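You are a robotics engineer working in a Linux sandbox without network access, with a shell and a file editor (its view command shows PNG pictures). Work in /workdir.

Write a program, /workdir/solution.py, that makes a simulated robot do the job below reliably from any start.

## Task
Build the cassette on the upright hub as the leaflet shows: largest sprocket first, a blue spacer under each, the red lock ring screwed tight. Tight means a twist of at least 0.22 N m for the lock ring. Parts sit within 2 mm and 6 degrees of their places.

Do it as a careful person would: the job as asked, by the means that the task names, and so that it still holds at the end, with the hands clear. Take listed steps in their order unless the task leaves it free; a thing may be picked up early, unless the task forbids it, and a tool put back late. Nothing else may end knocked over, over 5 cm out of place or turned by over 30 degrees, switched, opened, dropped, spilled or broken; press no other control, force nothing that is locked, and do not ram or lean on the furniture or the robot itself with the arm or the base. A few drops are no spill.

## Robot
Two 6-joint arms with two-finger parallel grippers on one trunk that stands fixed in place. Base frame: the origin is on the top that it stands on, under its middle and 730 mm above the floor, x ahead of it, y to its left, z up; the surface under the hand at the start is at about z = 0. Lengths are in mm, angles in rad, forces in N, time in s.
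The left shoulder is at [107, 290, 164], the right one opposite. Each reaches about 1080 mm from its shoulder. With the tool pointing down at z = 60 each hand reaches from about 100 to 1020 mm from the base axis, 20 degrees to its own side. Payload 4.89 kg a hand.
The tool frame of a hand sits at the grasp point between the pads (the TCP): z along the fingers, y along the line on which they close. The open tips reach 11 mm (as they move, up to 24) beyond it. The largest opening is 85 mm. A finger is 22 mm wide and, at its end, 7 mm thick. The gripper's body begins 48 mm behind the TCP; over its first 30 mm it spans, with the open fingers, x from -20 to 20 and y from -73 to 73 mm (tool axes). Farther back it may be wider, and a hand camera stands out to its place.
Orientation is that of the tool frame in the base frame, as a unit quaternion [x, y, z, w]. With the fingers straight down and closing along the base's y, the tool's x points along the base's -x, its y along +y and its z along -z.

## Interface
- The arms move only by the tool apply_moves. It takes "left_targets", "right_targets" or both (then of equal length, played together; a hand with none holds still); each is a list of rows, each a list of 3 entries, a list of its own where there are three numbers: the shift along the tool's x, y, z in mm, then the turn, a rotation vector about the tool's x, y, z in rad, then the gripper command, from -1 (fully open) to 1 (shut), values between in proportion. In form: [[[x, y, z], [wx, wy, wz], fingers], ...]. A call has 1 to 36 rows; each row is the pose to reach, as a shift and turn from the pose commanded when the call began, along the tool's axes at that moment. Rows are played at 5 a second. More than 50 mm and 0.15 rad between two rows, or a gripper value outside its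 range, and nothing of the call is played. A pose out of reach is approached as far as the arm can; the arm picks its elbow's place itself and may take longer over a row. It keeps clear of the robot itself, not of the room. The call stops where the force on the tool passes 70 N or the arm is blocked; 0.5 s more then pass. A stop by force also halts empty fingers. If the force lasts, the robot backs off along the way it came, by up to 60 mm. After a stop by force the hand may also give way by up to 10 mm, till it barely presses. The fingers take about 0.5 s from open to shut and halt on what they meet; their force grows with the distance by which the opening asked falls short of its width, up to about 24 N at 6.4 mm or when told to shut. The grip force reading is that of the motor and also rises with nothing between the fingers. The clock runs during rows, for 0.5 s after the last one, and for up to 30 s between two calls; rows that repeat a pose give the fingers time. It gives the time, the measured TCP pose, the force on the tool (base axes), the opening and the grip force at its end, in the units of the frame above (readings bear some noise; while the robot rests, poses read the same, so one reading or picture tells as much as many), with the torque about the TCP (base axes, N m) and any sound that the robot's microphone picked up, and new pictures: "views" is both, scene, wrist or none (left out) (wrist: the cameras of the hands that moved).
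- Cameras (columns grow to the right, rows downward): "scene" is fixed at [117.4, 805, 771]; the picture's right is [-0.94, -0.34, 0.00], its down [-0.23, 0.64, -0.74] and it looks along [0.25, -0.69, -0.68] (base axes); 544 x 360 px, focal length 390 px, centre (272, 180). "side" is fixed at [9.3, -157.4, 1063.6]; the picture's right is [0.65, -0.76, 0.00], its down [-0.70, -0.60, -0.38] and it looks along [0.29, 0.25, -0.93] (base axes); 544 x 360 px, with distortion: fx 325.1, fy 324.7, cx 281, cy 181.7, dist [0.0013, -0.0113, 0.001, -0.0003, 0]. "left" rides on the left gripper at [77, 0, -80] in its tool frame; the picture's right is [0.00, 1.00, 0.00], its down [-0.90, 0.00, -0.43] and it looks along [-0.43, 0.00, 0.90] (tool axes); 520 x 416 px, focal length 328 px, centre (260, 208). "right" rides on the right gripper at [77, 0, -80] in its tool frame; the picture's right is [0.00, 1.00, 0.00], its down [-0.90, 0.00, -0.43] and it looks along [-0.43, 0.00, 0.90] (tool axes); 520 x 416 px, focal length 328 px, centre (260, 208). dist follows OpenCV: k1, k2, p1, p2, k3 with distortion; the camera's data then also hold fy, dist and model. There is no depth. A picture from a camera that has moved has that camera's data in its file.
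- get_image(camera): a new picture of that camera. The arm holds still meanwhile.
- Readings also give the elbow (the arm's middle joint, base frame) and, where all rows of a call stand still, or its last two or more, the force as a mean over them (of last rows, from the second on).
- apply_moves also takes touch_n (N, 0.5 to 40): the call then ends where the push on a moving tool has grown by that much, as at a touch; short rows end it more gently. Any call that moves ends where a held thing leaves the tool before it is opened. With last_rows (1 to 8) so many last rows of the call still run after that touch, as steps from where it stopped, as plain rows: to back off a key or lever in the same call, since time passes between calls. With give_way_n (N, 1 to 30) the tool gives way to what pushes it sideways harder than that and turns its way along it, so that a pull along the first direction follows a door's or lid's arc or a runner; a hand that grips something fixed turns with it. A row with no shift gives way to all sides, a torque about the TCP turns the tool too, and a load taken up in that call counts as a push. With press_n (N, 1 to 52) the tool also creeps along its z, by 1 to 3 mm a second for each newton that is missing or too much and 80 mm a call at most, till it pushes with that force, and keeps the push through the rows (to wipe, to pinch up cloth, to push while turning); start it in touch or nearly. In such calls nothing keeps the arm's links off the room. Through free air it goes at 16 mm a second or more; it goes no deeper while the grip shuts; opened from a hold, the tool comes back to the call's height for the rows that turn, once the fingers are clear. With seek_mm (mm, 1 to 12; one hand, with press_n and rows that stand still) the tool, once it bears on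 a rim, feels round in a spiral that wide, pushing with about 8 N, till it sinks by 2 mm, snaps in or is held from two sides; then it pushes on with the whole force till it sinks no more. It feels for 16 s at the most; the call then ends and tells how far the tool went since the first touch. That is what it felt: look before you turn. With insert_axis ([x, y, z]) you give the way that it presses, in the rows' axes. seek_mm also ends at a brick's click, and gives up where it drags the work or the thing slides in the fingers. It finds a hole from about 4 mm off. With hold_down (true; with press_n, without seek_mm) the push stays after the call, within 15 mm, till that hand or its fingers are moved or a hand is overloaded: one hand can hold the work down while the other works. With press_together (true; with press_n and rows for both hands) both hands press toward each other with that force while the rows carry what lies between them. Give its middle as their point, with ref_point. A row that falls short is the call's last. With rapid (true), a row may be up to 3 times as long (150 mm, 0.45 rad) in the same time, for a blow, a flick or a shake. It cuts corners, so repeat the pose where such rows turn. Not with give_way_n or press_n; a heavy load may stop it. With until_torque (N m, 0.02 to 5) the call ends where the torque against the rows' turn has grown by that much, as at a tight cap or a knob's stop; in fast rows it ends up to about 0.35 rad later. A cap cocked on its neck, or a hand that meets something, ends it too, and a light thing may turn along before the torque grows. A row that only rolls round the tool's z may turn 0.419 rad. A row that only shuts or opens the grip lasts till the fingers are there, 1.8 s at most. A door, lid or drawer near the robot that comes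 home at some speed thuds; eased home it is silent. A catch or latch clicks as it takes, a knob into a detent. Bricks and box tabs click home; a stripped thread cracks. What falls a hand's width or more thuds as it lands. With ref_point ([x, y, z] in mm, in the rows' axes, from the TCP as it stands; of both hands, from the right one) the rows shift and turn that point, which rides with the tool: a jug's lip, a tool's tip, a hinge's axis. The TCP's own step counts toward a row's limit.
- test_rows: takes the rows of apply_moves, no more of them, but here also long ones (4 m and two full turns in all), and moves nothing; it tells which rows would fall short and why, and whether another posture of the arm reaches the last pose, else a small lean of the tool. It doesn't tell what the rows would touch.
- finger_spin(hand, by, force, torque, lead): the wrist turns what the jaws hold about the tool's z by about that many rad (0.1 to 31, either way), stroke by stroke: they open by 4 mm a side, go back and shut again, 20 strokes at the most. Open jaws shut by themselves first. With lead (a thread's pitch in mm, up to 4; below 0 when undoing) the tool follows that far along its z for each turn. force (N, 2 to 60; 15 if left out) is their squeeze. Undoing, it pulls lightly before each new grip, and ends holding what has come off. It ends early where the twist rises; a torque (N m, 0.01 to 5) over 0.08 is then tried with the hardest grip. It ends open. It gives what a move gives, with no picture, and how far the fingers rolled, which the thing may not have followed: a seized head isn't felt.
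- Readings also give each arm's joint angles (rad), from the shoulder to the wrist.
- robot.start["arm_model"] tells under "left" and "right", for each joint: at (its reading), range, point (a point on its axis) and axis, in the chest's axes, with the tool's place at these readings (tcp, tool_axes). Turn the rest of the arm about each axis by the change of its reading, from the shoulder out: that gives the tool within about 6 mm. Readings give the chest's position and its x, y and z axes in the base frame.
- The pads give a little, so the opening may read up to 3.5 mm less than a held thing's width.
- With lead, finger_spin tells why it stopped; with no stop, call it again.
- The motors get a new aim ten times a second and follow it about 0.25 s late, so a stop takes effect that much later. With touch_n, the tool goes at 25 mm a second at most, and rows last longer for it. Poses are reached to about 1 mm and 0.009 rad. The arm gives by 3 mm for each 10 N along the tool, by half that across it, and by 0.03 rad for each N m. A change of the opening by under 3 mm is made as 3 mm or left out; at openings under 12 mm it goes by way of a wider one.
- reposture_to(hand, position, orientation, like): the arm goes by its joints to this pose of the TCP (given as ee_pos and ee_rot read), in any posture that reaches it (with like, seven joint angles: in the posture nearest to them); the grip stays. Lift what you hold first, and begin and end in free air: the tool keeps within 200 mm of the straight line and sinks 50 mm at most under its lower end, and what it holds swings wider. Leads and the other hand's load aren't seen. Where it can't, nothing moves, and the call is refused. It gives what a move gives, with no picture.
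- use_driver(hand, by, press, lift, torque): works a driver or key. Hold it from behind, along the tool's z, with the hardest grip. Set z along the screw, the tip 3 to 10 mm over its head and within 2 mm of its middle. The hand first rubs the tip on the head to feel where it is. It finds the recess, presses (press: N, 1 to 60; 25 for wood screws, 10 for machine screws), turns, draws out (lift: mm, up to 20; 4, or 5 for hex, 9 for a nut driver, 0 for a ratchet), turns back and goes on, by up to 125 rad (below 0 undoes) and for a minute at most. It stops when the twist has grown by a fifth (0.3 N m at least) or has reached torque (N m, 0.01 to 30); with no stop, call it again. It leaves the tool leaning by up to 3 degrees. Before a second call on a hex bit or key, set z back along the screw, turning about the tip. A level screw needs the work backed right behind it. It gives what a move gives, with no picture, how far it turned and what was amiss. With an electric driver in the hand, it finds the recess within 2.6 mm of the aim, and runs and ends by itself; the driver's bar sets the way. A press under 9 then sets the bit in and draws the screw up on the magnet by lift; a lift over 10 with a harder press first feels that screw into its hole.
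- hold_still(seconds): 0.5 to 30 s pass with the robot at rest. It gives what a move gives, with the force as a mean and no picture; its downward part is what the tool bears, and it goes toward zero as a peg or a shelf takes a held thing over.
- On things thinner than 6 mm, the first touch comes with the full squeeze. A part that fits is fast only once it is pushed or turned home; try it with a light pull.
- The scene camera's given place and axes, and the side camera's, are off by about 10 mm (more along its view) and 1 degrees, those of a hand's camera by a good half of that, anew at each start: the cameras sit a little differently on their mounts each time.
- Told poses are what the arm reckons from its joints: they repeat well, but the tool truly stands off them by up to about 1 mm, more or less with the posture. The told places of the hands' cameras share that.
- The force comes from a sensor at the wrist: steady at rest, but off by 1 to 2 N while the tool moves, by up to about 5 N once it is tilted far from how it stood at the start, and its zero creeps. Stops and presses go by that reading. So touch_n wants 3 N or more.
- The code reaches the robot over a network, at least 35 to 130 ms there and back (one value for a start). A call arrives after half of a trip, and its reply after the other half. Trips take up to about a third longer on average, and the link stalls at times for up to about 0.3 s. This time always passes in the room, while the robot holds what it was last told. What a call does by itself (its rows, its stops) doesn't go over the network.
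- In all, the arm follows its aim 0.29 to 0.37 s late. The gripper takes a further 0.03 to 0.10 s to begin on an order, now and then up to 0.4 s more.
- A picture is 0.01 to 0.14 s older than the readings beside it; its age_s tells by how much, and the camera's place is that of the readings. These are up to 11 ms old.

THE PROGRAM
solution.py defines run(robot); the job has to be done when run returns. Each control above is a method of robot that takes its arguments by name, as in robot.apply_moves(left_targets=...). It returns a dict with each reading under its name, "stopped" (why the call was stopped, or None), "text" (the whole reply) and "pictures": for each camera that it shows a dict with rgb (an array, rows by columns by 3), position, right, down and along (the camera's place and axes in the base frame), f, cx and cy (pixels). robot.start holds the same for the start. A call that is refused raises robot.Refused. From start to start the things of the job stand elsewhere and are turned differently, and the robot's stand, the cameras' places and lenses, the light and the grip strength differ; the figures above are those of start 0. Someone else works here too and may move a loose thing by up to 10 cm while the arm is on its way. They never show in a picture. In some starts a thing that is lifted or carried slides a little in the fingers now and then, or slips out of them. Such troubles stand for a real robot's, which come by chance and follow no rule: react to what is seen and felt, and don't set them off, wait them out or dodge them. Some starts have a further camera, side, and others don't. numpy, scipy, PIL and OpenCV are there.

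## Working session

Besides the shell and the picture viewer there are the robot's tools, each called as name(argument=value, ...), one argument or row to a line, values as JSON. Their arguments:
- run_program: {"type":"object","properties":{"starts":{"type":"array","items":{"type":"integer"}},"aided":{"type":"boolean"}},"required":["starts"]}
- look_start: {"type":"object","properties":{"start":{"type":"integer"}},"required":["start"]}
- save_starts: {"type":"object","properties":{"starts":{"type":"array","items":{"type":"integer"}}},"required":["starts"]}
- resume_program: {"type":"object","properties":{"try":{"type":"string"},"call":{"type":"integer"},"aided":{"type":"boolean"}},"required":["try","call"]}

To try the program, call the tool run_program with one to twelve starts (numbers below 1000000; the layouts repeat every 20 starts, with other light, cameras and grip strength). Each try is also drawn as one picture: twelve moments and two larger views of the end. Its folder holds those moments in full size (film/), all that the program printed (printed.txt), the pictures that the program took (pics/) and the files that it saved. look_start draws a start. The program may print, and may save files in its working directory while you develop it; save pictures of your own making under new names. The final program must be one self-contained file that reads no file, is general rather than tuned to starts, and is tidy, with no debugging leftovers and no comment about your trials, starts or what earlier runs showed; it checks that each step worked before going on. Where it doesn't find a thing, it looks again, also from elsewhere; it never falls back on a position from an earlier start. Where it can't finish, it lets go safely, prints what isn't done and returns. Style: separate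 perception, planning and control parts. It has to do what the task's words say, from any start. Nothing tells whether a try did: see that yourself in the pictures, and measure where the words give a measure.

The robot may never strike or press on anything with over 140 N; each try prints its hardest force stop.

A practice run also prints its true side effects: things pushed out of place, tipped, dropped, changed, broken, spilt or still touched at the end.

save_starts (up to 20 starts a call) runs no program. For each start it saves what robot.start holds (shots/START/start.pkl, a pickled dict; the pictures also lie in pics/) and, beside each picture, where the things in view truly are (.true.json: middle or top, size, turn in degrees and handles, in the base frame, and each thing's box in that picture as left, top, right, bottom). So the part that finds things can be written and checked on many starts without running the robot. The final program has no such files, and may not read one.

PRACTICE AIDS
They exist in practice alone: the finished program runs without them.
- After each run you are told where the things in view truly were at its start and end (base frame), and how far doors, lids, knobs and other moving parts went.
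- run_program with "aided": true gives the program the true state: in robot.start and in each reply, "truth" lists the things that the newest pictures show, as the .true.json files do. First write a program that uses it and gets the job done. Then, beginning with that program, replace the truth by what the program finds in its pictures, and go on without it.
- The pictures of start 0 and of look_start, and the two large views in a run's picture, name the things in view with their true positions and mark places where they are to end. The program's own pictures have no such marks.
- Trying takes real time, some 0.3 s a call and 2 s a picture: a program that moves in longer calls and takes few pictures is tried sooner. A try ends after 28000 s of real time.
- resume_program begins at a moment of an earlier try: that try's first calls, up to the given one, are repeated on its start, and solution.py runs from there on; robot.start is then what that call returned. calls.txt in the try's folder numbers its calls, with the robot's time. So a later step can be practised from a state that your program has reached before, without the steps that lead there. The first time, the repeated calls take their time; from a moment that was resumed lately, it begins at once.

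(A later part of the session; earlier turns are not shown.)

```bash
cd /workdir && ls && ls src old tmp | head -120 && wc -l solution.py src/*.py && cat build.sh
```

```text
__pycache__
build.sh
old
pics
runs
shots
solution.py
src
src_old1
start0
tmp
old:
solution_run045.py
src_run045
src_v1
src_v2a
src_v2b
src_v2c
src_v2d

src:
10_head.py
20_percep.py
21_search.py
30_plan.py
40_arm.py
50_job.py
90_dev.py
dev1.py
dev10.py
dev11.py
dev12.py
dev13.py
dev14.py
dev15.py
dev16.py
dev17.py
dev18.py
dev2.py
dev3.py
dev4.py
dev5.py
dev6.py
dev7.py
dev8.py
dev9.py
dev_base.py
st17.py
st26.py
st30.py

tmp:
a.png
a.py
a1.py
a2.png
b.png
b.py
b.txt
brief.sh
c.png
c28.py
cal0.py
cal1.py
d.py
f11.py
geo.py
h.py
h1.txt
h2.txt
hubfit.py
hubtest.py
ik.py
ik2.py
lib0.py
m0.npy
m1.npy
m1.py
m25.py
m25b.py
m25c.py
m25d.py
m370.png
m480.png
m610.png
mkstate.py
mont.py
o.png
off.py
prof.py
r38.py
replay.py
scenes0.png
scenes1.png
seq.py
sp.py
sp2.py
stat.py
surv.py
t.py
t1.py
t2.py
t3.py
t3_0.txt
t3_1.txt
tfind.py
under.py
up.py
  1486 solution.py
   164 src/10_head.py
   220 src/20_percep.py
   282 src/21_search.py
   227 src/30_plan.py
   104 src/40_arm.py
   512 src/50_job.py
    17 src/90_dev.py
    52 src/dev1.py
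    25 src/dev10.py
    22 src/dev11.py
    10 src/dev12.py
    27 src/dev13.py
    15 src/dev14.py
    19 src/dev15.py
    23 src/dev16.py
    39 src/dev17.py
    50 src/dev18.py
    27 src/dev2.py
    52 src/dev3.py
    27 src/dev4.py
    53 src/dev5.py
    15 src/dev6.py
    36 src/dev7.py
    17 src/dev8.py
    28 src/dev9.py
    26 src/dev_base.py
    13 src/st17.py
    13 src/st26.py
    13 src/st30.py
  3614 total
#!/bin/bash
cd /workdir
if [ "$1" = final ]; then cat src/10_head.py src/20_percep.py src/21_search.py src/30_plan.py src/40_arm.py src/50_job.py | grep -v '# DEV' > solution.py
else cat src/10_head.py src/20_percep.py src/21_search.py src/30_plan.py src/40_arm.py src/50_job.py src/90_dev.py $1 > solution.py; fi
python -m py_compile solution.py
```

```bash
cd /workdir && cat src/50_job.py
```

```text
class Job:
    """The steps of the job. Each one checks its result, and raises Trouble if that is wrong."""

    def __init__(self, robot):
        self.arms = {side: Arm(robot, side) for side in SIDES}
        self.arm = self.arms['right']
        self.hub = None
        self.posts = []  # Their places, in the hub's frame.
        self.loose = []  # The kinds and poses of the parts that are known to lie about.
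        self.done = 0  # How many parts of the stack are in their places.
        self.held = None  # The pose of the part in the fingers, in the tool frame.
        self.upturned = False  # Whether the lock ring, as the hand takes it, has its threaded end up.
        self.attempt = 0  # How many attempts at the present part have gone before.
        self.visited = []  # The poses at which the present part has been gone for.
        self.tried = []  # The grips that have been tried on it, as tool poses in its frame.

    @property
    def part(self):
        return UPTURNED_RING if self.upturned else STACK[min(self.done, len(STACK) - 1)]

    @property
    def seat(self):
        return SEATS[min(self.done, len(STACK) - 1)]

    @property
    def obstacles(self):
        return obstacles(self.hub, self.done, self.posts, self.loose)

    # ----- moving about

    def rise(self):
        """Lift the hand straight out of the work, then to where it can cross."""
        arm = self.arm
        crossing = arm.aim.at_height(self.hub.p[2] + CROSSING)
        if arm.aim.p[2] > crossing.p[2] - 5:
            return
        if apart(arm.aim, self.hub) < 40:
            if self.held is not None:  # A part that is jammed must not take the hub along.
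                arm.move(arm.aim.shifted(UP * 4))
                arm.move(arm.aim.at_height(max(arm.aim.p[2], crossing.p[2] - 30)), stride=4, touch_n=9)
            arm.move(crossing, stride=10)
        else:
            lifted = arm.aim.shifted(UP * 15)
            arm.move(*line(arm.aim, lifted, stride=5), overhead(arm.aim, self.hub), stride=30)

    def park(self):
        self.rise()
        self.arm.move(parking(self.hub, self.arm.side))

    def use(self, arm):
        """Work with this arm from now on. The other one leaves the middle first."""
        if arm is not self.arm:
            self.park()
        self.arm, self.hub = arm, self.hub.at_height(arm.rim_height)

    # ----- getting to know the work place

    def prepare(self):
        for arm in self.arms.values():
            arm.asked = FULL_OPENING
            arm.move(arm.aim.at_height(max(arm.aim.p[2], 330)), eye_at([370, SIDES[arm.side] * 330, 380]))
        self.locate_hub()
        for side in ('right', 'left'):
            self.use(self.arms[side])
            self.calibrate()
            self.survey(side)
        self.posts = [self.hub.inverse().apply(pose.p) for part, pose in self.loose
                      if part is not LOCK_RING and abs(pose.p[2] - part.height - POST_SEAT) < 5]

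    def locate_hub(self):
        """Find the hub from high up. Its plate looks the same after half a turn, so the nearer turn is taken."""
        lookouts = ([eye_at([*self.hub.p[:2], 400])] if self.hub else []) + hub_lookouts()
        for lookout in lookouts:
            hub = find_hub(self.arm.look()) if self.arm.go_if_possible(lookout) else None
            if hub and self.hub:
                hub = Pose.level(hub.at_height(self.hub.p[2]).p, self.hub.yaw + wrap(hub.yaw - self.hub.yaw, np.pi))
            if hub:
                self.hub = hub
                return
        raise Trouble('the hub is not to be seen')

    def calibrate(self):
        """Learn how the arm's camera is mounted, and with it the hub's exact pose. Touch settles the height."""
        arm = self.arm
        for _ in range(3):
            views = [arm.look() for lookout in mount_lookouts(self.hub) if arm.go_if_possible(lookout)]
            result = fit_mount(views, self.hub, 2) if len(views) > 3 else None
            felt = result and self.feel_axle(result[0])
            result = felt and fit_mount(views, felt, 0)
            self.rise()
            arm.asked = FULL_OPENING
            if result:
                self.hub, arm.mount = result
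                arm.rim_height = self.hub.p[2]
                return
            self.locate_hub()
        raise Trouble(f'the pictures of the {arm.side} camera do not fit the hub')

    def feel_axle(self, hub):
        """The hub at the height at which the shut fingers meet the tip of its axle. None if they don't."""
        arm, level = self.arm, TIP_LEVEL + tip_reach(0)
        arm.asked = 0
        arm.move(hand_at(hub.p + UP * CROSSING))
        arm.try_move(hand_at(hub.p + UP * (level + 6)), stride=6, touch_n=6)
        free = arm.force[2]
        arm.try_move(hand_at(hub.at_height(min(hub.p[2], BOARD_TOP + HUB_HEIGHT)).p + UP * (level - 3)), stride=1.5)
        trace('felt', round(arm.pose.p[2] - level, 2), arm.force)  # DEV
        return hub.at_height(arm.pose.p[2] - level) if arm.force[2] - free > 2.5 else None

    def survey(self, side, wide=False):
        """Look over one side of the hub for the parts that are still to go on, and note where they lie."""
        self.use(self.arms[side])
        self.rise()
        self.arm.asked = FULL_OPENING
        lookouts = part_lookouts(self.hub, side, wide, self.attempt)
        views = [self.arm.look() for lookout in lookouts if self.arm.go_if_possible(lookout)]
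        found = find_parts(views, list(dict.fromkeys(STACK[self.done:])), self.hub)
        self.loose = found + [(part, pose) for part, pose in self.loose
                              if self.side_of(pose) != side and all(apart(pose, other) > 15 for _, other in found)]
        trace('survey', side, wide, *[f'{part.name[:2]}{np.round(pose.p).astype(int)}' for part, pose in found])  # DEV

    def side_of(self, pose):
        return 'left' if pose.p[1] > self.hub.p[1] else 'right'

    def look_for_part(self):
        """Take a part of the present kind off the list of loose ones, after looking for it if need be.

        The one nearest the robot goes first. A place that has twice been gone to in vain is the last resort.
        """
        sides = ['right', 'left'] if self.part.teeth else ['left', 'right']
        for search in [None, *product(sides, [False]), *product(sides, [True])]:
            if search:
                self.survey(*search)
            choices = sorted((sum(apart(pose, other) < 25 for other in self.visited), pose.p[0], k)
                             for k, (kind, pose) in enumerate(self.loose) if kind is self.part)
            if choices and choices[0][0] < 2:
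                break
        if not choices:
            raise Trouble(f'no {self.part.name} is to be seen')
        self.visited.append(self.loose.pop(choices[0][-1])[1])
        return self.visited[-1]

    def look_on_hub(self):
        """Look at the hub with the empty hand. Returns the view, and the present part's pose if it is there."""
        arm, part = self.arm, self.part
        arm.move(arm.aim.at_height(max(arm.aim.p[2], self.hub.p[2] + 42)),
                 hand_at(self.hub.p + UP * 45, hand_yaw(arm.aim)), stride=15)
        view = arm.look()
        self.track_hub([view])
        pose = see_on_hub(view, part, self.hub, STACK_TOP - 4.5 if part is LOCK_RING else self.seat)
        if pose and part.teeth and abs(wrap(pose.yaw - self.hub.yaw)) > 0.06:
            pose = keyed(view, part, pose)
        return view, pose

    def track_hub(self, views):
        hub = see_hub(views, self.hub)
        if hub is None:
            raise Trouble('the hub is not where it was')
        self.hub = hub

    # ----- picking up and putting down

    def choose_grip(self, pose, arms, settle=False):
        """Go over to the first of the arms that reaches both the part and the hub. Returns its best pose on the part.

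        With settle, the grips for which the hand is already turned go first.
        """
        part, hub = self.part, self.hub
        holds = grips(part, pose, hub, self.seat, self.obstacles, self.tried)
        holds.sort(key=lambda hold: settle and not turned_alike(self.arm.aim, pose @ hold))
        for arm, hold in product(arms, holds):
            self.use(arm)
            tool, placed = pose @ hold, placing(part, hold.inverse(), hub).shifted(UP * self.seat) @ hold
            if arm.can_reach(overhead(tool, hub), tool.shifted(UP * 25), tool,
                             overhead(tool, hub), overhead(placed, hub), placed):
                return tool
        raise Trouble(f'the {part.name} lies out of reach')

    def fetch(self):
        """Pick up a part of the present kind. Where the fingers miss it, they try at another angle."""
        pose = self.look_for_part()
        arms = sorted(self.arms.values(), key=lambda arm: arm.side != self.side_of(pose))
        for _ in range(12):
            tool = self.choose_grip(pose, arms)
            self.rise()
            self.arm.asked = FULL_OPENING
            self.arm.move(overhead(tool, self.hub))
            pose, tool = self.close_in(pose)
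            if self.grasp(pose, tool):
                return
            print(f'The fingers missed the {self.part.name}.')
            self.let_go()
            if self.part.height < 4 and pose.tilt < 0.1:
                pose = self.slide_clear(pose)
        raise Trouble(f'the fingers keep missing the {self.part.name}')

    def slide_clear(self, pose):
        """Press on a thin part that lies flat, turn it and slide it to more room. Returns where it should then lie."""
        arm, goal = self.arm, roomier(self.part, pose, self.hub, self.obstacles)
        self.rise()
        for hold in presses(pose, goal, self.obstacles):
            tool = pose @ hold
            if arm.can_reach(overhead(tool, self.hub), tool, goal @ hold):
                arm.asked = ASTRIDE
                arm.move(overhead(tool, self.hub))
                arm.move(tool.shifted(UP * 24), touch_n=6)
                arm.try_move(tool.shifted(UP * 6), tool.shifted(UP * -3), stride=3, touch_n=4)
                level = arm.pose.p[2] - 1.8
                trace('press', ps(pose), 'to', ps(goal), 'hand', round(np.degrees(hand_yaw(tool))), round(np.pi - tool.tilt, 2), round(arm.pose.p[2] - tool.p[2], 1), arm.force)  # DEV
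                arm.try_move(tool.at_height(level), (goal @ hold).at_height(level), stride=4, touch_n=14)
                trace('slid', np.round(arm.pose.p - (goal @ hold).p, 1), arm.force)  # DEV
                slid = arm.pose @ hold.inverse()
                self.let_go()
                return Pose.level(slid.at_height(pose.p[2]).p, slid.yaw)
        return pose

    def close_in(self, pose):
        """Measure the part from above and again from close by. Returns its pose and the tool's pose to grip it."""
        arm, two_sided = self.arm, self.part in (LOCK_RING, UPTURNED_RING)
        above = [arm.look()]
        pose = see_nearby(above[0], self.part, pose)
        if pose and two_sided:
            arm.move(arm.aim.shifted([0, -SIDES[arm.side] * 80, 0]))
            above.append(arm.look())
        views = above
        for looks in range(4):
            if pose and two_sided:
                self.upturned, pose = see_side_up(views, pose)
            pose = pose and see_lying(views, self.part, pose)
            if pose is None:
                break
            tool = self.choose_grip(pose, [arm], settle=looks > 1)
            if looks and turned_alike(arm.aim, tool):
                return pose, tool
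            self.approach(pose, tool)
            views = above + [arm.look()]
        raise Trouble(f'the {self.part.name} is not where it was')

    def approach(self, pose, tool):
        self.rise()
        self.arm.asked = self.part.width + 14
        self.arm.move(overhead(tool, self.hub))
        if not self.arm.try_move(tool.shifted(pose.R[:, 2] * 24), touch_n=6):
            self.tried.append(pose.inverse() @ tool)
            raise Trouble(f'something is in the way to the {self.part.name}')

    def grasp(self, pose, tool):
        """Go down round the part, or till the finger tips touch what it lies on, grip it and lift it.

        The fingers first close to a light touch. Only a deep grip gets the full squeeze: from a shallow one
        the pads would ride over the part. Returns whether the part is held.
        """
        arm, part = self.arm, self.part
        trace('pick', part.name, ps(pose), 'hand', round(np.degrees(hand_yaw(tool))), round(np.pi - tool.tilt, 2))  # DEV
        arm.asked = part.width + 6.5
        arm.try_move(tool.shifted(pose.R[:, 2] * 12), tool, stride=4, touch_n=5)
        arm.set_opening(part.width - 0.3)
        held = arm.pose.inverse() @ pose
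        bite = overhang(part, held) + part.height
        arm.set_opening(part.width - (7 if bite > 3.8 else 3.8))
        trace('grip', arm.opening, 'bite', round(bite, 1), arm.force, np.round(tool.step_to(arm.pose)[:3], 1))  # DEV
        self.tried.append(pose.inverse() @ tool)
        if not arm.holds(part):
            return False
        self.held = held
        self.rise()
        return True

    def let_go(self):
        """Open the fingers and draw them back a little, so that they no longer bear on anything."""
        self.held, self.upturned = None, False
        self.arm.set_opening(self.part.width + 10)
        self.arm.try_move(self.arm.aim.shifted(UP * 8), stride=4)

    def set_down(self):
        """Lay the held part on a free spot of the board."""
        spot = free_spot(self.hub, self.obstacles)
        place = placing(self.part, self.held, Pose.level(spot + UP * self.part.height, self.hub.yaw))
        tool = place @ self.held.inverse()
        self.rise()
        self.arm.move(overhead(tool, self.hub))
        self.arm.try_move(tool.shifted(UP * 30), tool, stride=8, touch_n=5)
        self.let_go()

    # ----- putting on

    def carrying(self, underside):
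        """The tool pose that has the held part over the hub, its underside at this height above the rim."""
        place = placing(self.part, self.held, self.hub).shifted(UP * (underside + self.part.height))
        return place @ self.held.inverse()

    def underside(self):
        return (self.arm.pose @ self.held).p[2] - self.part.height - self.hub.p[2]

    def line_up(self):
        """Bring the part just over the axle. On the way the camera gets a free view of the hub."""
        arm, views = self.arm, []
        arm.move(self.carrying(36).shifted(55 * heading(hand_yaw(self.carrying(0)))))
        self.measure(views)
        arm.move(self.carrying(26))
        arm.move(self.carrying(TIP_LEVEL + 7), stride=6, touch_n=6)
        self.measure(views)

    def measure(self, views):
        """Add a view, and measure in it both the held part and the hub."""
        views.append(self.arm.look())
        held = see_held(views[-1], self.part, self.held) if self.arm.holds(self.part) else None
        if held is None:
            raise BadGrip(f'the {self.part.name} is not in the fingers as it was')
        self.held = held
        trace('held', ps(FINGERS_DOWN @ held))  # DEV
        self.track_hub(views)

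    def slide_on(self, radius):
        """Work the part past the hub's rim and the ends of its splines, and down as far as the fingers can go."""
        arm, part, hold = self.arm, self.part, self.held.inverse()
        frame = placing(part, self.held, self.hub).shifted(UP * part.height)
        end = self.seat + max(overhang(part, self.held) - (SPACER.height if part.teeth else 0), 0)
        past = max(SPLINE_TOP - 4, end)
        heights = np.linspace(2.4, past, max(int((2.4 - past) / 0.25), 6))
        tilts = 0.07 * np.clip((heights - past) / 2, 0, 1)
        arm.move(frame.shifted(UP * max(4, past)) @ hold, stride=4, touch_n=5)
        arm.follow([pose @ hold for pose in circling(frame, heights, radius, tilts)])
        trace('entry', round(self.underside(), 1), 'of', round(past, 1), arm.force, arm.twist)  # DEV
        if past > end and arm.force[2] < 5 and not arm.reading['stopped']:
            frame = frame.shifted(arm.force * [1, 1, 0] / SIDE_STIFFNESS)
            heights = np.linspace(past, end, int(past - end) + 5)
            arm.follow([pose @ hold for pose in circling(frame, heights, 0.5)], touch_n=12)
            trace('down', round(self.underside(), 1), 'of', round(end, 1), arm.force, arm.twist)  # DEV
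        if self.underside() > end + 2 or not arm.holds(part):
            raise Trouble(f'the {part.name} did not go down')

    def start_thread(self):
        """Lower the lock ring gently till it bears on its thread."""
        self.arm.move(self.carrying(THREAD_START + 4), stride=4, touch_n=5)
        self.arm.try_move(self.carrying(THREAD_START - 2.5), stride=0.5, touch_n=4)
        trace('ring down', round(self.underside(), 1), self.arm.force)  # DEV

    def put_on(self, on_hub=False):
        """Get the present part into its place, whatever goes amiss on the way. on_hub: it may be there already."""
        part, entries, self.visited, self.tried = self.part, 0, [], []
        for self.attempt in range(14):
            try:
                if on_hub:
                    _, pose = self.look_on_hub()
                    if pose and is_seated(part, self.hub.inverse() @ pose, self.seat):
                        self.done += 1
                        return
                    on_hub = pose is not None
                    if on_hub:
                        self.regrip(pose)
                if self.held is None:
                    self.fetch()
                if self.upturned:
                    self.turn_over()
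                on_hub = False
                self.line_up()
                entries += 1
                if part is LOCK_RING:
                    self.start_thread()
                else:
                    self.slide_on(min(0.5 + 0.3 * entries, 1.7))
                self.let_go()
                on_hub = True
            except Trouble as trouble:
                self.regroup(trouble)
                # The hub and the board are searched by turns, but no spacer is fetched while one may be on the hub.
                on_hub = self.held is None and (part is SPACER or not on_hub)
        raise Trouble(f'the {part.name} would not go on')

    def regrip(self, pose):
        """Lift the present part off the hub, where it sits badly."""
        print(f'The {self.part.name} is not in its place.')
        tool = self.choose_grip(pose, [self.arm])
        self.approach(pose, tool)
        if not self.grasp(pose, tool):
            raise Trouble(f'the fingers missed the {self.part.name}')

    def regroup(self, trouble):
        """Get clear after a mishap, and find the hub anew."""
        print(f'Trying again: {trouble}.')
        trace('TROUBLE', trouble)  # DEV
        arm = self.arm
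        try:
            if not arm.holds(self.part):
                self.let_go()
            elif isinstance(trouble, BadGrip):
                self.set_down()
            self.rise()
        except Trouble:
            self.let_go()
            self.rise()
        if self.held is None:
            self.loose = []
        self.locate_hub()

    # ----- the lock ring

    def turn_over(self):
        """Pass the upturned lock ring to the other hand, which takes it from the opposite side."""
        giver, taker = sorted(self.arms.values(), key=lambda arm: arm is not self.arm)
        giving, taking = handover(self.hub, giver.side, self.held)
        taker.asked = LOCK_RING.width + 14
        try:
            taker.move(taking.nudged([0, 0, -130, 0, 0, 0]))
            giver.move(giver.aim.at_height(giving.p[2]), giving)
            taker.move(taking.nudged([0, 0, -30, 0, 0, 0]), stride=15)
            taker.move(taking, stride=4, touch_n=6)
            taker.set_opening(LOCK_RING.width - 7)
            trace('taken', taker.opening, taker.force, giver.force)  # DEV
            if not taker.holds(LOCK_RING):
                raise Trouble('the other hand missed the lock ring')
            giver, taker = taker, giver
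            self.arm, self.hub = giver, self.hub.at_height(giver.rim_height)
            self.held, self.upturned = ring_hold().inverse(), False
        finally:
            taker.set_opening(LOCK_RING.width + 14)
            taker.move(taker.aim.nudged([0, 0, -130, 0, 0, 0]), parking(self.hub, taker.side), stride=20)
        self.arm.move(hand_at(self.arm.aim.p))

    def look_at_ring(self):
        """The height of the lock ring's top over the rim, and whether the sprocket under it is in its place."""
        view, ring = self.look_on_hub()
        if ring is None:
            raise Trouble('the lock ring is not on the hub')
        sprocket = see_under_ring(view, ring, self.hub)
        seated = sprocket and is_seated(SPROCKETS[-1], self.hub.inverse() @ sprocket, SEATS[-2], slack=1.4)
        return ring.p[2] - self.hub.p[2], bool(seated)

    def turn_ring(self, top, turns):
        """Turn the lock ring by its head, clear of the sprocket. Returns whether the twist rose to TIGHT."""
        self.arm.asked = LOCK_RING.width + 10
        self.arm.move(Pose.level(self.hub.p + UP * top) @ ring_hold(), stride=5, touch_n=5)
        options = dict(torque=TIGHT, lead=THREAD_PITCH) if turns > 0 else dict(force=40, lead=-THREAD_PITCH)
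        text = self.arm.spin(LOCK_RING, by=turns * 2 * np.pi, **options)
        trace('spin', round(top, 1), [l for l in text.split('\n') if not l.startswith(('left', 'right', 'chest', 'clock', 'truth'))])  # DEV
        return 'rose to the torque' in text

    def tighten(self):
        """Screw the lock ring down till it is felt to be tight, and see that it lies on the top sprocket."""
        tight = False
        for _ in range(7):
            top, seated = self.look_at_ring()
            if not seated:
                raise BadStack('the top sprocket has shifted under the lock ring')
            if tight and top > STACK_TOP + KNURL_HEIGHT + 1.8:
                raise BadStack('the lock ring jams before it is down')
            if tight:
                return
            tight = self.turn_ring(top, 3)
        raise BadStack('the lock ring does not get tight')

    def take_ring_off(self):
        """Unscrew the lock ring and lay it down."""
        for _ in range(5):
            top, _ = self.look_at_ring()
            self.turn_ring(top, -3)
            if self.arm.holds(LOCK_RING):
                self.held = ring_hold().inverse()
                self.set_down()
                self.rise()
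                self.done = len(STACK) - 2
                return
        raise Trouble('the lock ring does not come off')

    # ----- the whole job

    def build(self):
        self.prepare()
        for attempt in range(4):
            while self.done < len(STACK):
                self.put_on(on_hub=attempt > 0)
            try:
                self.tighten()
                return
            except BadStack as trouble:
                print(f'Taking the lock ring off again: {trouble}.')
                trace('TROUBLE', trouble)  # DEV
                self.take_ring_off()
            except Trouble as trouble:
                self.regroup(trouble)
                self.done -= 1
        raise Trouble('the lock ring would not go on properly')

    def withdraw(self):
        """Lay down what is still held, and take the hand out of the work."""
        if self.held is not None and self.arm.holds(self.part):
            self.set_down()
        if self.hub:
            self.let_go()
            self.park()

    def report(self):
        missing = [part.name for part in STACK[self.done:]]
        return (f"not on the hub: {', '.join(missing)}; " if missing else '') + 'the lock ring is not known to be tight'


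def run(robot):
    job = Job(robot)
    setup(job)  # DEV
    try:
        job.build()
        print('The cassette is built and the lock ring is tight.')
    except (Trouble, robot.Refused) as trouble:
        print(f'Not done ({trouble}): {job.report()}.')
    try:
        job.withdraw()
    except (Trouble, robot.Refused) as trouble:
        print(f'The hand could not be taken clear: {trouble}.')
    finish(job)  # DEV
```

```bash
cd /workdir && cat src/10_head.py src/30_plan.py
```

```text
"""Build a bicycle cassette on an upright hub with two arms.

Lengths are in mm and angles in rad, in the robot's base frame unless a name says otherwise.
The file has three parts: perception (pictures to poses), planning (poses to grasps and
paths) and control (arms, and the steps of the job with their checks).
"""
from dataclasses import dataclass
from itertools import product
from operator import itemgetter

import cv2
import numpy as np
from scipy.ndimage import gaussian_filter, map_coordinates, maximum_filter
from scipy.signal import fftconvolve
from scipy.spatial.transform import Rotation

# Heights of the work place.
BOARD_TOP = 12.0
POST_SEAT = 24.0

# The hub. Its origin is the middle of its upper rim, and its x axis runs through a spline.
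HUB_HEIGHT = 120.8
PLATE_HALF, PLATE_THICKNESS = (75.0, 50.0), 12.0
FLANGE_RADIUS, FLANGE_LEVEL = 29.8, -48.1
BARREL_RADIUS, LOWER_FLANGE_LEVEL = 17.0, -95.0
AXLE_RADIUS, AXLE_LEVEL = 6.1, 5.6
TIP_RADIUS, TIP_LEVEL = 5.1, 7.1
RIM_RADIUS = 15.35
SPLINES, SPLINE_TOP, STACK_BASE = 9, -2.5, -37.0
THREAD_START, THREAD_PITCH = 3.0, 1.0

# The sprockets. A tooth's outline is given about the pitch circle, from gap to tip.
# A sprocket's x axis runs through a notch of its bore and a gap between its teeth.
CHAIN_PITCH = 12.7
TOOTH_OUTLINE = (-3.78, -3.65, -3.35, -2.6, -1.47, -0.3, 0.72, 1.97, 2.47, 2.77, 2.95)
BORE_RADIUS, NOTCH_RADIUS, NOTCH_WIDTH = 16.35, 17.45, np.radians(17.3)

# The lock ring: its knurled head, and the twist in N m that it is given (0.22 is the least).
KNURL_RADIUS, KNURL_HEIGHT = 19.55, 5.7
TIGHT = 0.33

# The gripper, in its tool frame.
FULL_OPENING = 85.3
CAMERA_PLACE = np.array([77.0, 0.0, -80.0])
CAMERA_LEAN = 0.444
STIFFNESS, SIDE_STIFFNESS = 3.3, 6.7

UP = np.array([0.0, 0.0, 1.0])


class Trouble(Exception):
    """A step cannot be completed."""


class BadGrip(Trouble):
    """A part has shifted so far in the fingers that it has to be gripped anew."""


class BadStack(Trouble):
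    """Something is amiss under the lock ring, so that this has to come off again."""


def turn(vector):
    return Rotation.from_rotvec(vector).as_matrix()


def wrap(angle, period=2 * np.pi):
    return (angle + period / 2) % period - period / 2


def heading(angle):
    """Level unit vectors at the given angles."""
    angle = np.asarray(angle, float)
    return np.stack([np.cos(angle), np.sin(angle), np.zeros_like(angle)], -1)


@dataclass(frozen=True)
class Pose:
    """A place p and axes R (as columns). a @ b is b, given in a's frame, seen from outside."""
    p: np.ndarray
    R: np.ndarray

    @staticmethod
    def level(p, yaw=0.0):
        return Pose(np.array(p, float), turn(UP * yaw))

    def __matmul__(self, other):
        return Pose(self.p + self.R @ other.p, self.R @ other.R)

    def inverse(self):
        return Pose(-self.R.T @ self.p, self.R.T)

    def apply(self, points):
        return np.asarray(points) @ self.R.T + self.p

    def shifted(self, shift):
        return Pose(self.p + shift, self.R)

    def at_height(self, z):
        return Pose(np.array([self.p[0], self.p[1], z]), self.R)

    def nudged(self, step):
        """This pose after a shift (step[:3]) and turn (step[3:]) along its own axes."""
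        return self @ Pose(np.array(step[:3], float), turn(step[3:]))

    def step_to(self, other):
        local = self.inverse() @ other
        return np.r_[local.p, Rotation.from_matrix(local.R).as_rotvec()]

    @property
    def yaw(self):
        return float(np.arctan2(self.R[1, 0] - self.R[0, 1], self.R[0, 0] + self.R[1, 1]))

    @property
    def tilt(self):
        return float(np.arccos(np.clip(self.R[2, 2], -1, 1)))


IDENTITY = Pose.level([0, 0, 0])
FINGERS_DOWN = Pose(np.zeros(3), np.diag([-1.0, 1.0, -1.0]))


def apart(one, other):
    """The level distance between two poses."""
    return float(np.linalg.norm((one.p - other.p)[:2]))


def tip_reach(opening):
    """How far the finger tips stand beyond the TCP: they swing on links as the jaws move."""
    return float(np.sqrt(57.15 ** 2 - (opening / 2 - 5) ** 2) - 32.7)


def pitch_radius(teeth):
    return CHAIN_PITCH / 2 / np.sin(np.pi / teeth)


@dataclass(frozen=True)
class Part:
    """A kind of part. Its origin is the middle of its top face; the finger tips go bite below that."""
    name: str
    radius: float
    bore: float
    height: float
    bite: float
    tint: str = None
    teeth: int = 0

    @property
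    def width(self):
        return 2 * self.radius


SPACER = Part('spacer', radius=20.45, bore=17.7, height=3.0, bite=4.5, tint='blue')
LOCK_RING = Part('lock ring', radius=20.0, bore=11.0, height=10.5, bite=5.0, tint='red')
UPTURNED_RING = Part('upturned lock ring', radius=20.0, bore=11.0, height=10.5, bite=10.0, tint='red')
SPROCKETS = [Part(f'{n}-tooth sprocket', radius=pitch_radius(n) + 1.9, bore=BORE_RADIUS, height=1.8, bite=4.2, teeth=n)
             for n in range(18, 10, -1)]

# The parts in their order, and how far above the hub's rim the underside of each is let go.
STACK = [part for sprocket in SPROCKETS for part in (SPACER, sprocket)] + [LOCK_RING]
SEATS = STACK_BASE + np.cumsum([0] + [part.height for part in STACK[:-1]])
STACK_TOP, SEATS[-1] = SEATS[-1], THREAD_START




# ======================================================================================
# Planning
# ======================================================================================

SIDES = {'left': 1, 'right': -1}
CROSSING = 62.0  # The TCP's height above the hub's rim while a hand moves across.
ASTRIDE = 32.0  # The opening at which the finger tips stand on a part's face, on both sides of its bore.


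def line(start, *stations, stride, swing=0.13):
    """Poses along straight lines through the stations, at most stride and swing apart."""
    poses = []
    for station in stations:
        step = start.step_to(station)
        count = int(np.ceil(max(np.linalg.norm(step[:3]) / stride, np.linalg.norm(step[3:]) / swing, 1)))
        poses += [start.nudged(step * (k + 1) / count) for k in range(count)]
        start = station
    return poses


def hand_at(place, yaw=0.0, lean=0.0):
    """The tool with its fingers down, leant about its closing axis and turned by yaw."""
    return Pose.level(place, yaw) @ Pose(np.zeros(3), turn([0, lean, 0])) @ FINGERS_DOWN


def hand_yaw(tool):
    return (tool @ FINGERS_DOWN).yaw


def turned_alike(one, other):
    return np.linalg.norm(one.step_to(other)[3:]) < 0.3


def by_the_front(start, stations):
    """The stations, with one more before each that is so far round that the short way could overwind the wrist."""
    for station in stations:
        turned = hand_yaw(station) - hand_yaw(start)
        if abs(turned) > 2.5:
            yield Pose((start.p + station.p) / 2, turn(UP * turned / 2) @ start.R)
        yield station
        start = station


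def eye_at(place):
    """The tool pose that has the hand's camera at this place, looking straight down."""
    tool = hand_at(place, lean=CAMERA_LEAN)
    return tool.shifted(-tool.R @ CAMERA_PLACE)


def hub_lookouts():
    """Tool poses from which to look for the hub, over the middle of the work place first."""
    return [eye_at([x, y, 400]) for x, y in ((370, 50), (370, -120), (370, 220), (450, 50), (290, 50))]


def mount_lookouts(hub):
    """Tool poses that show the hub from sides different enough to tell how the camera is mounted."""
    top = hub.p + UP * AXLE_LEVEL
    return [eye_at(top + UP * 150), hand_at(top + UP * 45, 1.2), hand_at(top + UP * 45, -1.2),
            hand_at(top + UP * 30), hand_at(top + [-30, 0, 90], lean=-0.25)]


def part_lookouts(hub, side, wide, attempt):
    """Tool poses from which to look for parts on one side of the hub; wide, all round the board as well.

    Each further attempt looks from somewhere a little different.
    """
    places = [(20, 130), (50, 270), (20, 400)]
    if wide:
        places = [(110, 0), (-50, 30), (-40, 170), (110, 190), (120, 420), (0, 420)]
    middle = hub.p + min(10 * attempt, 30) * heading(2.4 * attempt)
    return [eye_at([middle[0] + x, middle[1] + SIDES[side] * y, 380]) for x, y in places]


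def parking(hub, side):
    return eye_at([hub.p[0] + 20, hub.p[1] + SIDES[side] * 245, 380])


def obstacles(hub, done, posts, loose):
    """What stands on the board, as upright cylinders: rows of x, y, radius and top. posts are in the hub's frame."""
    ribs = heading(np.pi / 4 + np.arange(4) * np.pi / 2) * 20
    plate = hub.apply(list(product(np.linspace(-62, 62, 7), np.linspace(-37, 37, 5), [0])))
    steps = [(FLANGE_RADIUS, FLANGE_LEVEL), (NOTCH_RADIUS, 0), (AXLE_RADIUS, TIP_LEVEL)]
    steps += [(part.radius, seat + part.height) for part, seat in zip(STACK[:done], SEATS)]
    return np.array([(*hub.p[:2], radius + 2, hub.p[2] + level) for radius, level in steps]
                    + [(*place[:2], 15, BOARD_TOP + PLATE_THICKNESS) for place in plate]
                    + [(*hub.apply(post)[:2], 18, POST_SEAT + 3) for post in posts]
                    + [(*hub.apply(post + rib)[:2], 3, POST_SEAT) for post in posts for rib in ribs]
                    + [(*pose.p[:2], part.radius, pose.p[2]) for part, pose in loose])


def clearance(tool, width, cylinders):
    """The least room between the cylinders or the board and a hand that closes on a thing of this width."""
    tip = tip_reach(width)
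    fingers = [(x, side * (width / 2 + out), z) for x in (-11, -5, 0, 5, 11) for side in (-1, 1)
               for out, z in ((0, tip), (5, tip), (11, tip), (17, tip - 20))]
    body = list(product((-20, 20), np.linspace(-73, 73, 7), (-45, -80)))
    body += product((45, 75, 102), (-45, -20, 0, 20, 45), (-58, -100))
    body += [42 * out + UP * z for out in heading(np.arange(12) * np.pi / 6) for z in (-80, -130)]
    points = tool.apply(fingers + body)
    aside = np.linalg.norm(points[:, None, :2] - cylinders[:, :2], axis=2) - cylinders[:, 2]
    room = np.maximum(aside, points[:, 2:] - cylinders[:, 3]).min()
    return min(room, points[len(fingers):, 2].min() - BOARD_TOP - 10)


def placing(part, held, hub):
    """The hub's frame, turned by as many splines as leave the part looking the same and the wrist least turned."""
    yaw = hand_yaw(hub @ held.inverse())
    return hub @ Pose.level([0, 0, 0], wrap(yaw, 2 * np.pi / np.gcd(part.teeth, SPLINES)) - yaw)


def grips(part, pose, hub, seat, cylinders, tried):
    """The tool's poses in the part's frame, best first.

    A good grip is clear of everything, has the jaws level and the wrist little turned both here and at the hub,
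    and is unlike the grips that were tried. It has a gap between a sprocket's teeth under a pad.
    The hand leans where it has to: near the robot, near the hub, and on a part that lies aslant.
    """
    # The top spacer has to get past the ends of the splines before the finger tips meet the sprocket under it.
    bite = part.height + 0.4 if part is SPACER and seat > SPLINE_TOP - 4 else part.bite
    gaps = np.lcm(part.teeth, 2) if part.teeth else 24
    between = round(50 / gaps)
    first = np.pi / 2 if part.teeth else hub.yaw - pose.yaw

    def rated(step, lean):
        hold = hand_at(UP * -1.5, first + step * 2 * np.pi / gaps / between, lean)
        hold = hold.nudged([0, 0, bite - 1.5 - tip_reach(part.width), 0, 0, 0])
        tool, placed = pose @ hold, placing(part, hold.inverse(), hub) @ hold
        yaws = np.abs([hand_yaw(tool), hand_yaw(placed)])
        turned = np.hypot(*yaws) + 100 * (yaws.max() > 3) + 0.3 * (step % between > 0)
        aslant = 8 * abs(tool.R[2, 1]) + 4 * abs(lean) + 8 * max(np.pi - tool.tilt - 0.5, 0)
        cramped = 0.5 * max(2 - clearance(tool, part.width, cylinders), 0)
        repeated = sum(4 * (abs(hold.R[:, 1] @ other.R[:, 1]) > np.cos(0.07)) for other in tried)
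        return turned + aslant + cramped + repeated, hold

    best = [rating for lean in (0, 0.22, 0.4, 0.55, -0.22, -0.4)
            for rating in sorted((rated(step, lean) for step in range(gaps * between)), key=itemgetter(0))[:6]]
    return [hold for _, hold in sorted(best, key=itemgetter(0))]


def room_around(places, cylinders):
    return (np.linalg.norm(places[..., None, :2] - cylinders[:, :2], axis=-1) - cylinders[:, 2]).min(-1)


def roomier(part, pose, hub, cylinders):
    """The pose of a flat part once it is turned somewhat, and slid in a free line to where an upright hand has room."""
    lengths = np.arange(0, 61, 5)
    places = pose.p + heading(np.arange(24) * np.pi / 12)[:, None] * lengths[:, None]
    room = room_around(places, cylinders[cylinders[:, 3] > pose.p[2]]) - part.radius
    blocked = np.minimum.accumulate(room, 1) < min(room[0, 0], 0) - 1
    room = np.minimum(room, np.linalg.norm((places - hub.p)[..., :2], axis=-1) - 85)
    merit = np.minimum(room, 18) - 0.05 * lengths - 100 * blocked
    return Pose.level(places.reshape(-1, 3)[merit.argmax()], pose.yaw + 0.5)


def presses(pose, goal, cylinders):
    """The tool's poses in a flat part's frame, best first, with the finger tips on its face to take it to the goal."""
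    def rated(yaw, lean):
        hold = hand_at(np.zeros(3), yaw, lean).nudged([11 * np.sign(lean), 0, -tip_reach(ASTRIDE), 0, 0, 0])
        turned = max(abs(hand_yaw(end @ hold)) for end in (pose, goal))
        cramped = max(2 - min(clearance(end @ hold, ASTRIDE, cylinders) for end in (pose, goal)), 0)
        return turned + 100 * (turned > 2.8) + 4 * abs(lean) + 0.5 * cramped, hold

    ratings = [rated(yaw, lean) for yaw in np.arange(18) * np.pi / 9 for lean in (0, 0.3, -0.3, 0.55, -0.55)]
    return [hold for _, hold in sorted(ratings, key=itemgetter(0))[:20]]


def overhead(tool, hub):
    """The tool drawn back from a low pose, high enough to pass over the hub."""
    return tool.nudged([0, 0, -100, 0, 0, 0]).at_height(hub.p[2] + CROSSING)


def ring_hold(yaw=0.0):
    """The tool's pose in the lock ring's frame, with the fingers round its head and clear of what is under that."""
    return hand_at(UP * (tip_reach(LOCK_RING.width) - 4.3), yaw)


def handover(hub, side, held):
    """The tool poses in which one hand holds the upturned ring out, and the other can take it from opposite.

    They meet on a slanting line, along which neither wrist is stretched straight.
    """
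    slant = Pose(np.zeros(3), turn([-SIDES[side] * np.pi / 2 - 0.4, 0, 0]))
    ring = Pose.level([hub.p[0] - 55, hub.p[1], 450], -0.5) @ slant
    giving = ring @ Pose.level([0, 0, 0], -hand_yaw(held.inverse())) @ held.inverse()
    return giving, ring @ Pose(UP * -LOCK_RING.height, turn([np.pi, 0, 0])) @ ring_hold(np.pi / 2)


def overhang(part, held):
    """How far the corners of the finger tips stand below the held part."""
    corners = list(product((-11, 11), (-part.radius, part.radius), [tip_reach(part.width)]))
    return -held.inverse().apply(corners)[:, 2].min() - part.height


def is_seated(part, local, seat, slack=1.0):
    """Whether a part, given in the hub's frame, is in its place. slack widens the limits across and about the axle.

    A spacer that is on the splines will go down with the next sprocket. The lock ring has to sit on its thread.
    """
    above, centred = local.p[2] - part.height - seat, apart(local, IDENTITY) < 1.3 * slack
    if part is SPACER:
        return centred and (above < 1.5 or local.p[2] < SPLINE_TOP + 0.5)
    if part is LOCK_RING:
        return centred and above < 1.5 and local.tilt < 0.09
    turned = abs(wrap(local.yaw, 2 * np.pi / np.gcd(part.teeth, SPLINES)))
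    return centred and above < 1.2 and local.tilt < 0.05 and turned < 0.06 * slack


def free_spot(hub, cylinders):
    """The place on the board, on the robot's side of the hub, that is farthest from everything."""
    spots = hub.p + 120 * heading(np.linspace(np.pi / 2, 3 * np.pi / 2, 13))
    return np.r_[spots[room_around(spots, cylinders).argmax(), :2], BOARD_TOP]


def circling(frame, heights, radius, tilts=0.0):
    """Poses of a part that sinks through the heights while it circles and twists, and ends in the middle.

    One side of a tilted part gets past an edge first, and the circling then draws the rest after it.
    """
    poses = []
    for k, (z, tilt) in enumerate(zip(heights, np.broadcast_to(tilts, len(heights)))):
        fade = min((len(heights) - 1 - k) / 4, 1)
        twist = turn(UP * 0.03 * np.sign(fade) * (-1) ** (k // 2))
        place = frame.p + heading(k * np.pi / 3) * radius * fade + UP * z
        poses.append(Pose(place, turn([0, tilt, 0]) @ twist @ frame.R))
    return poses
```

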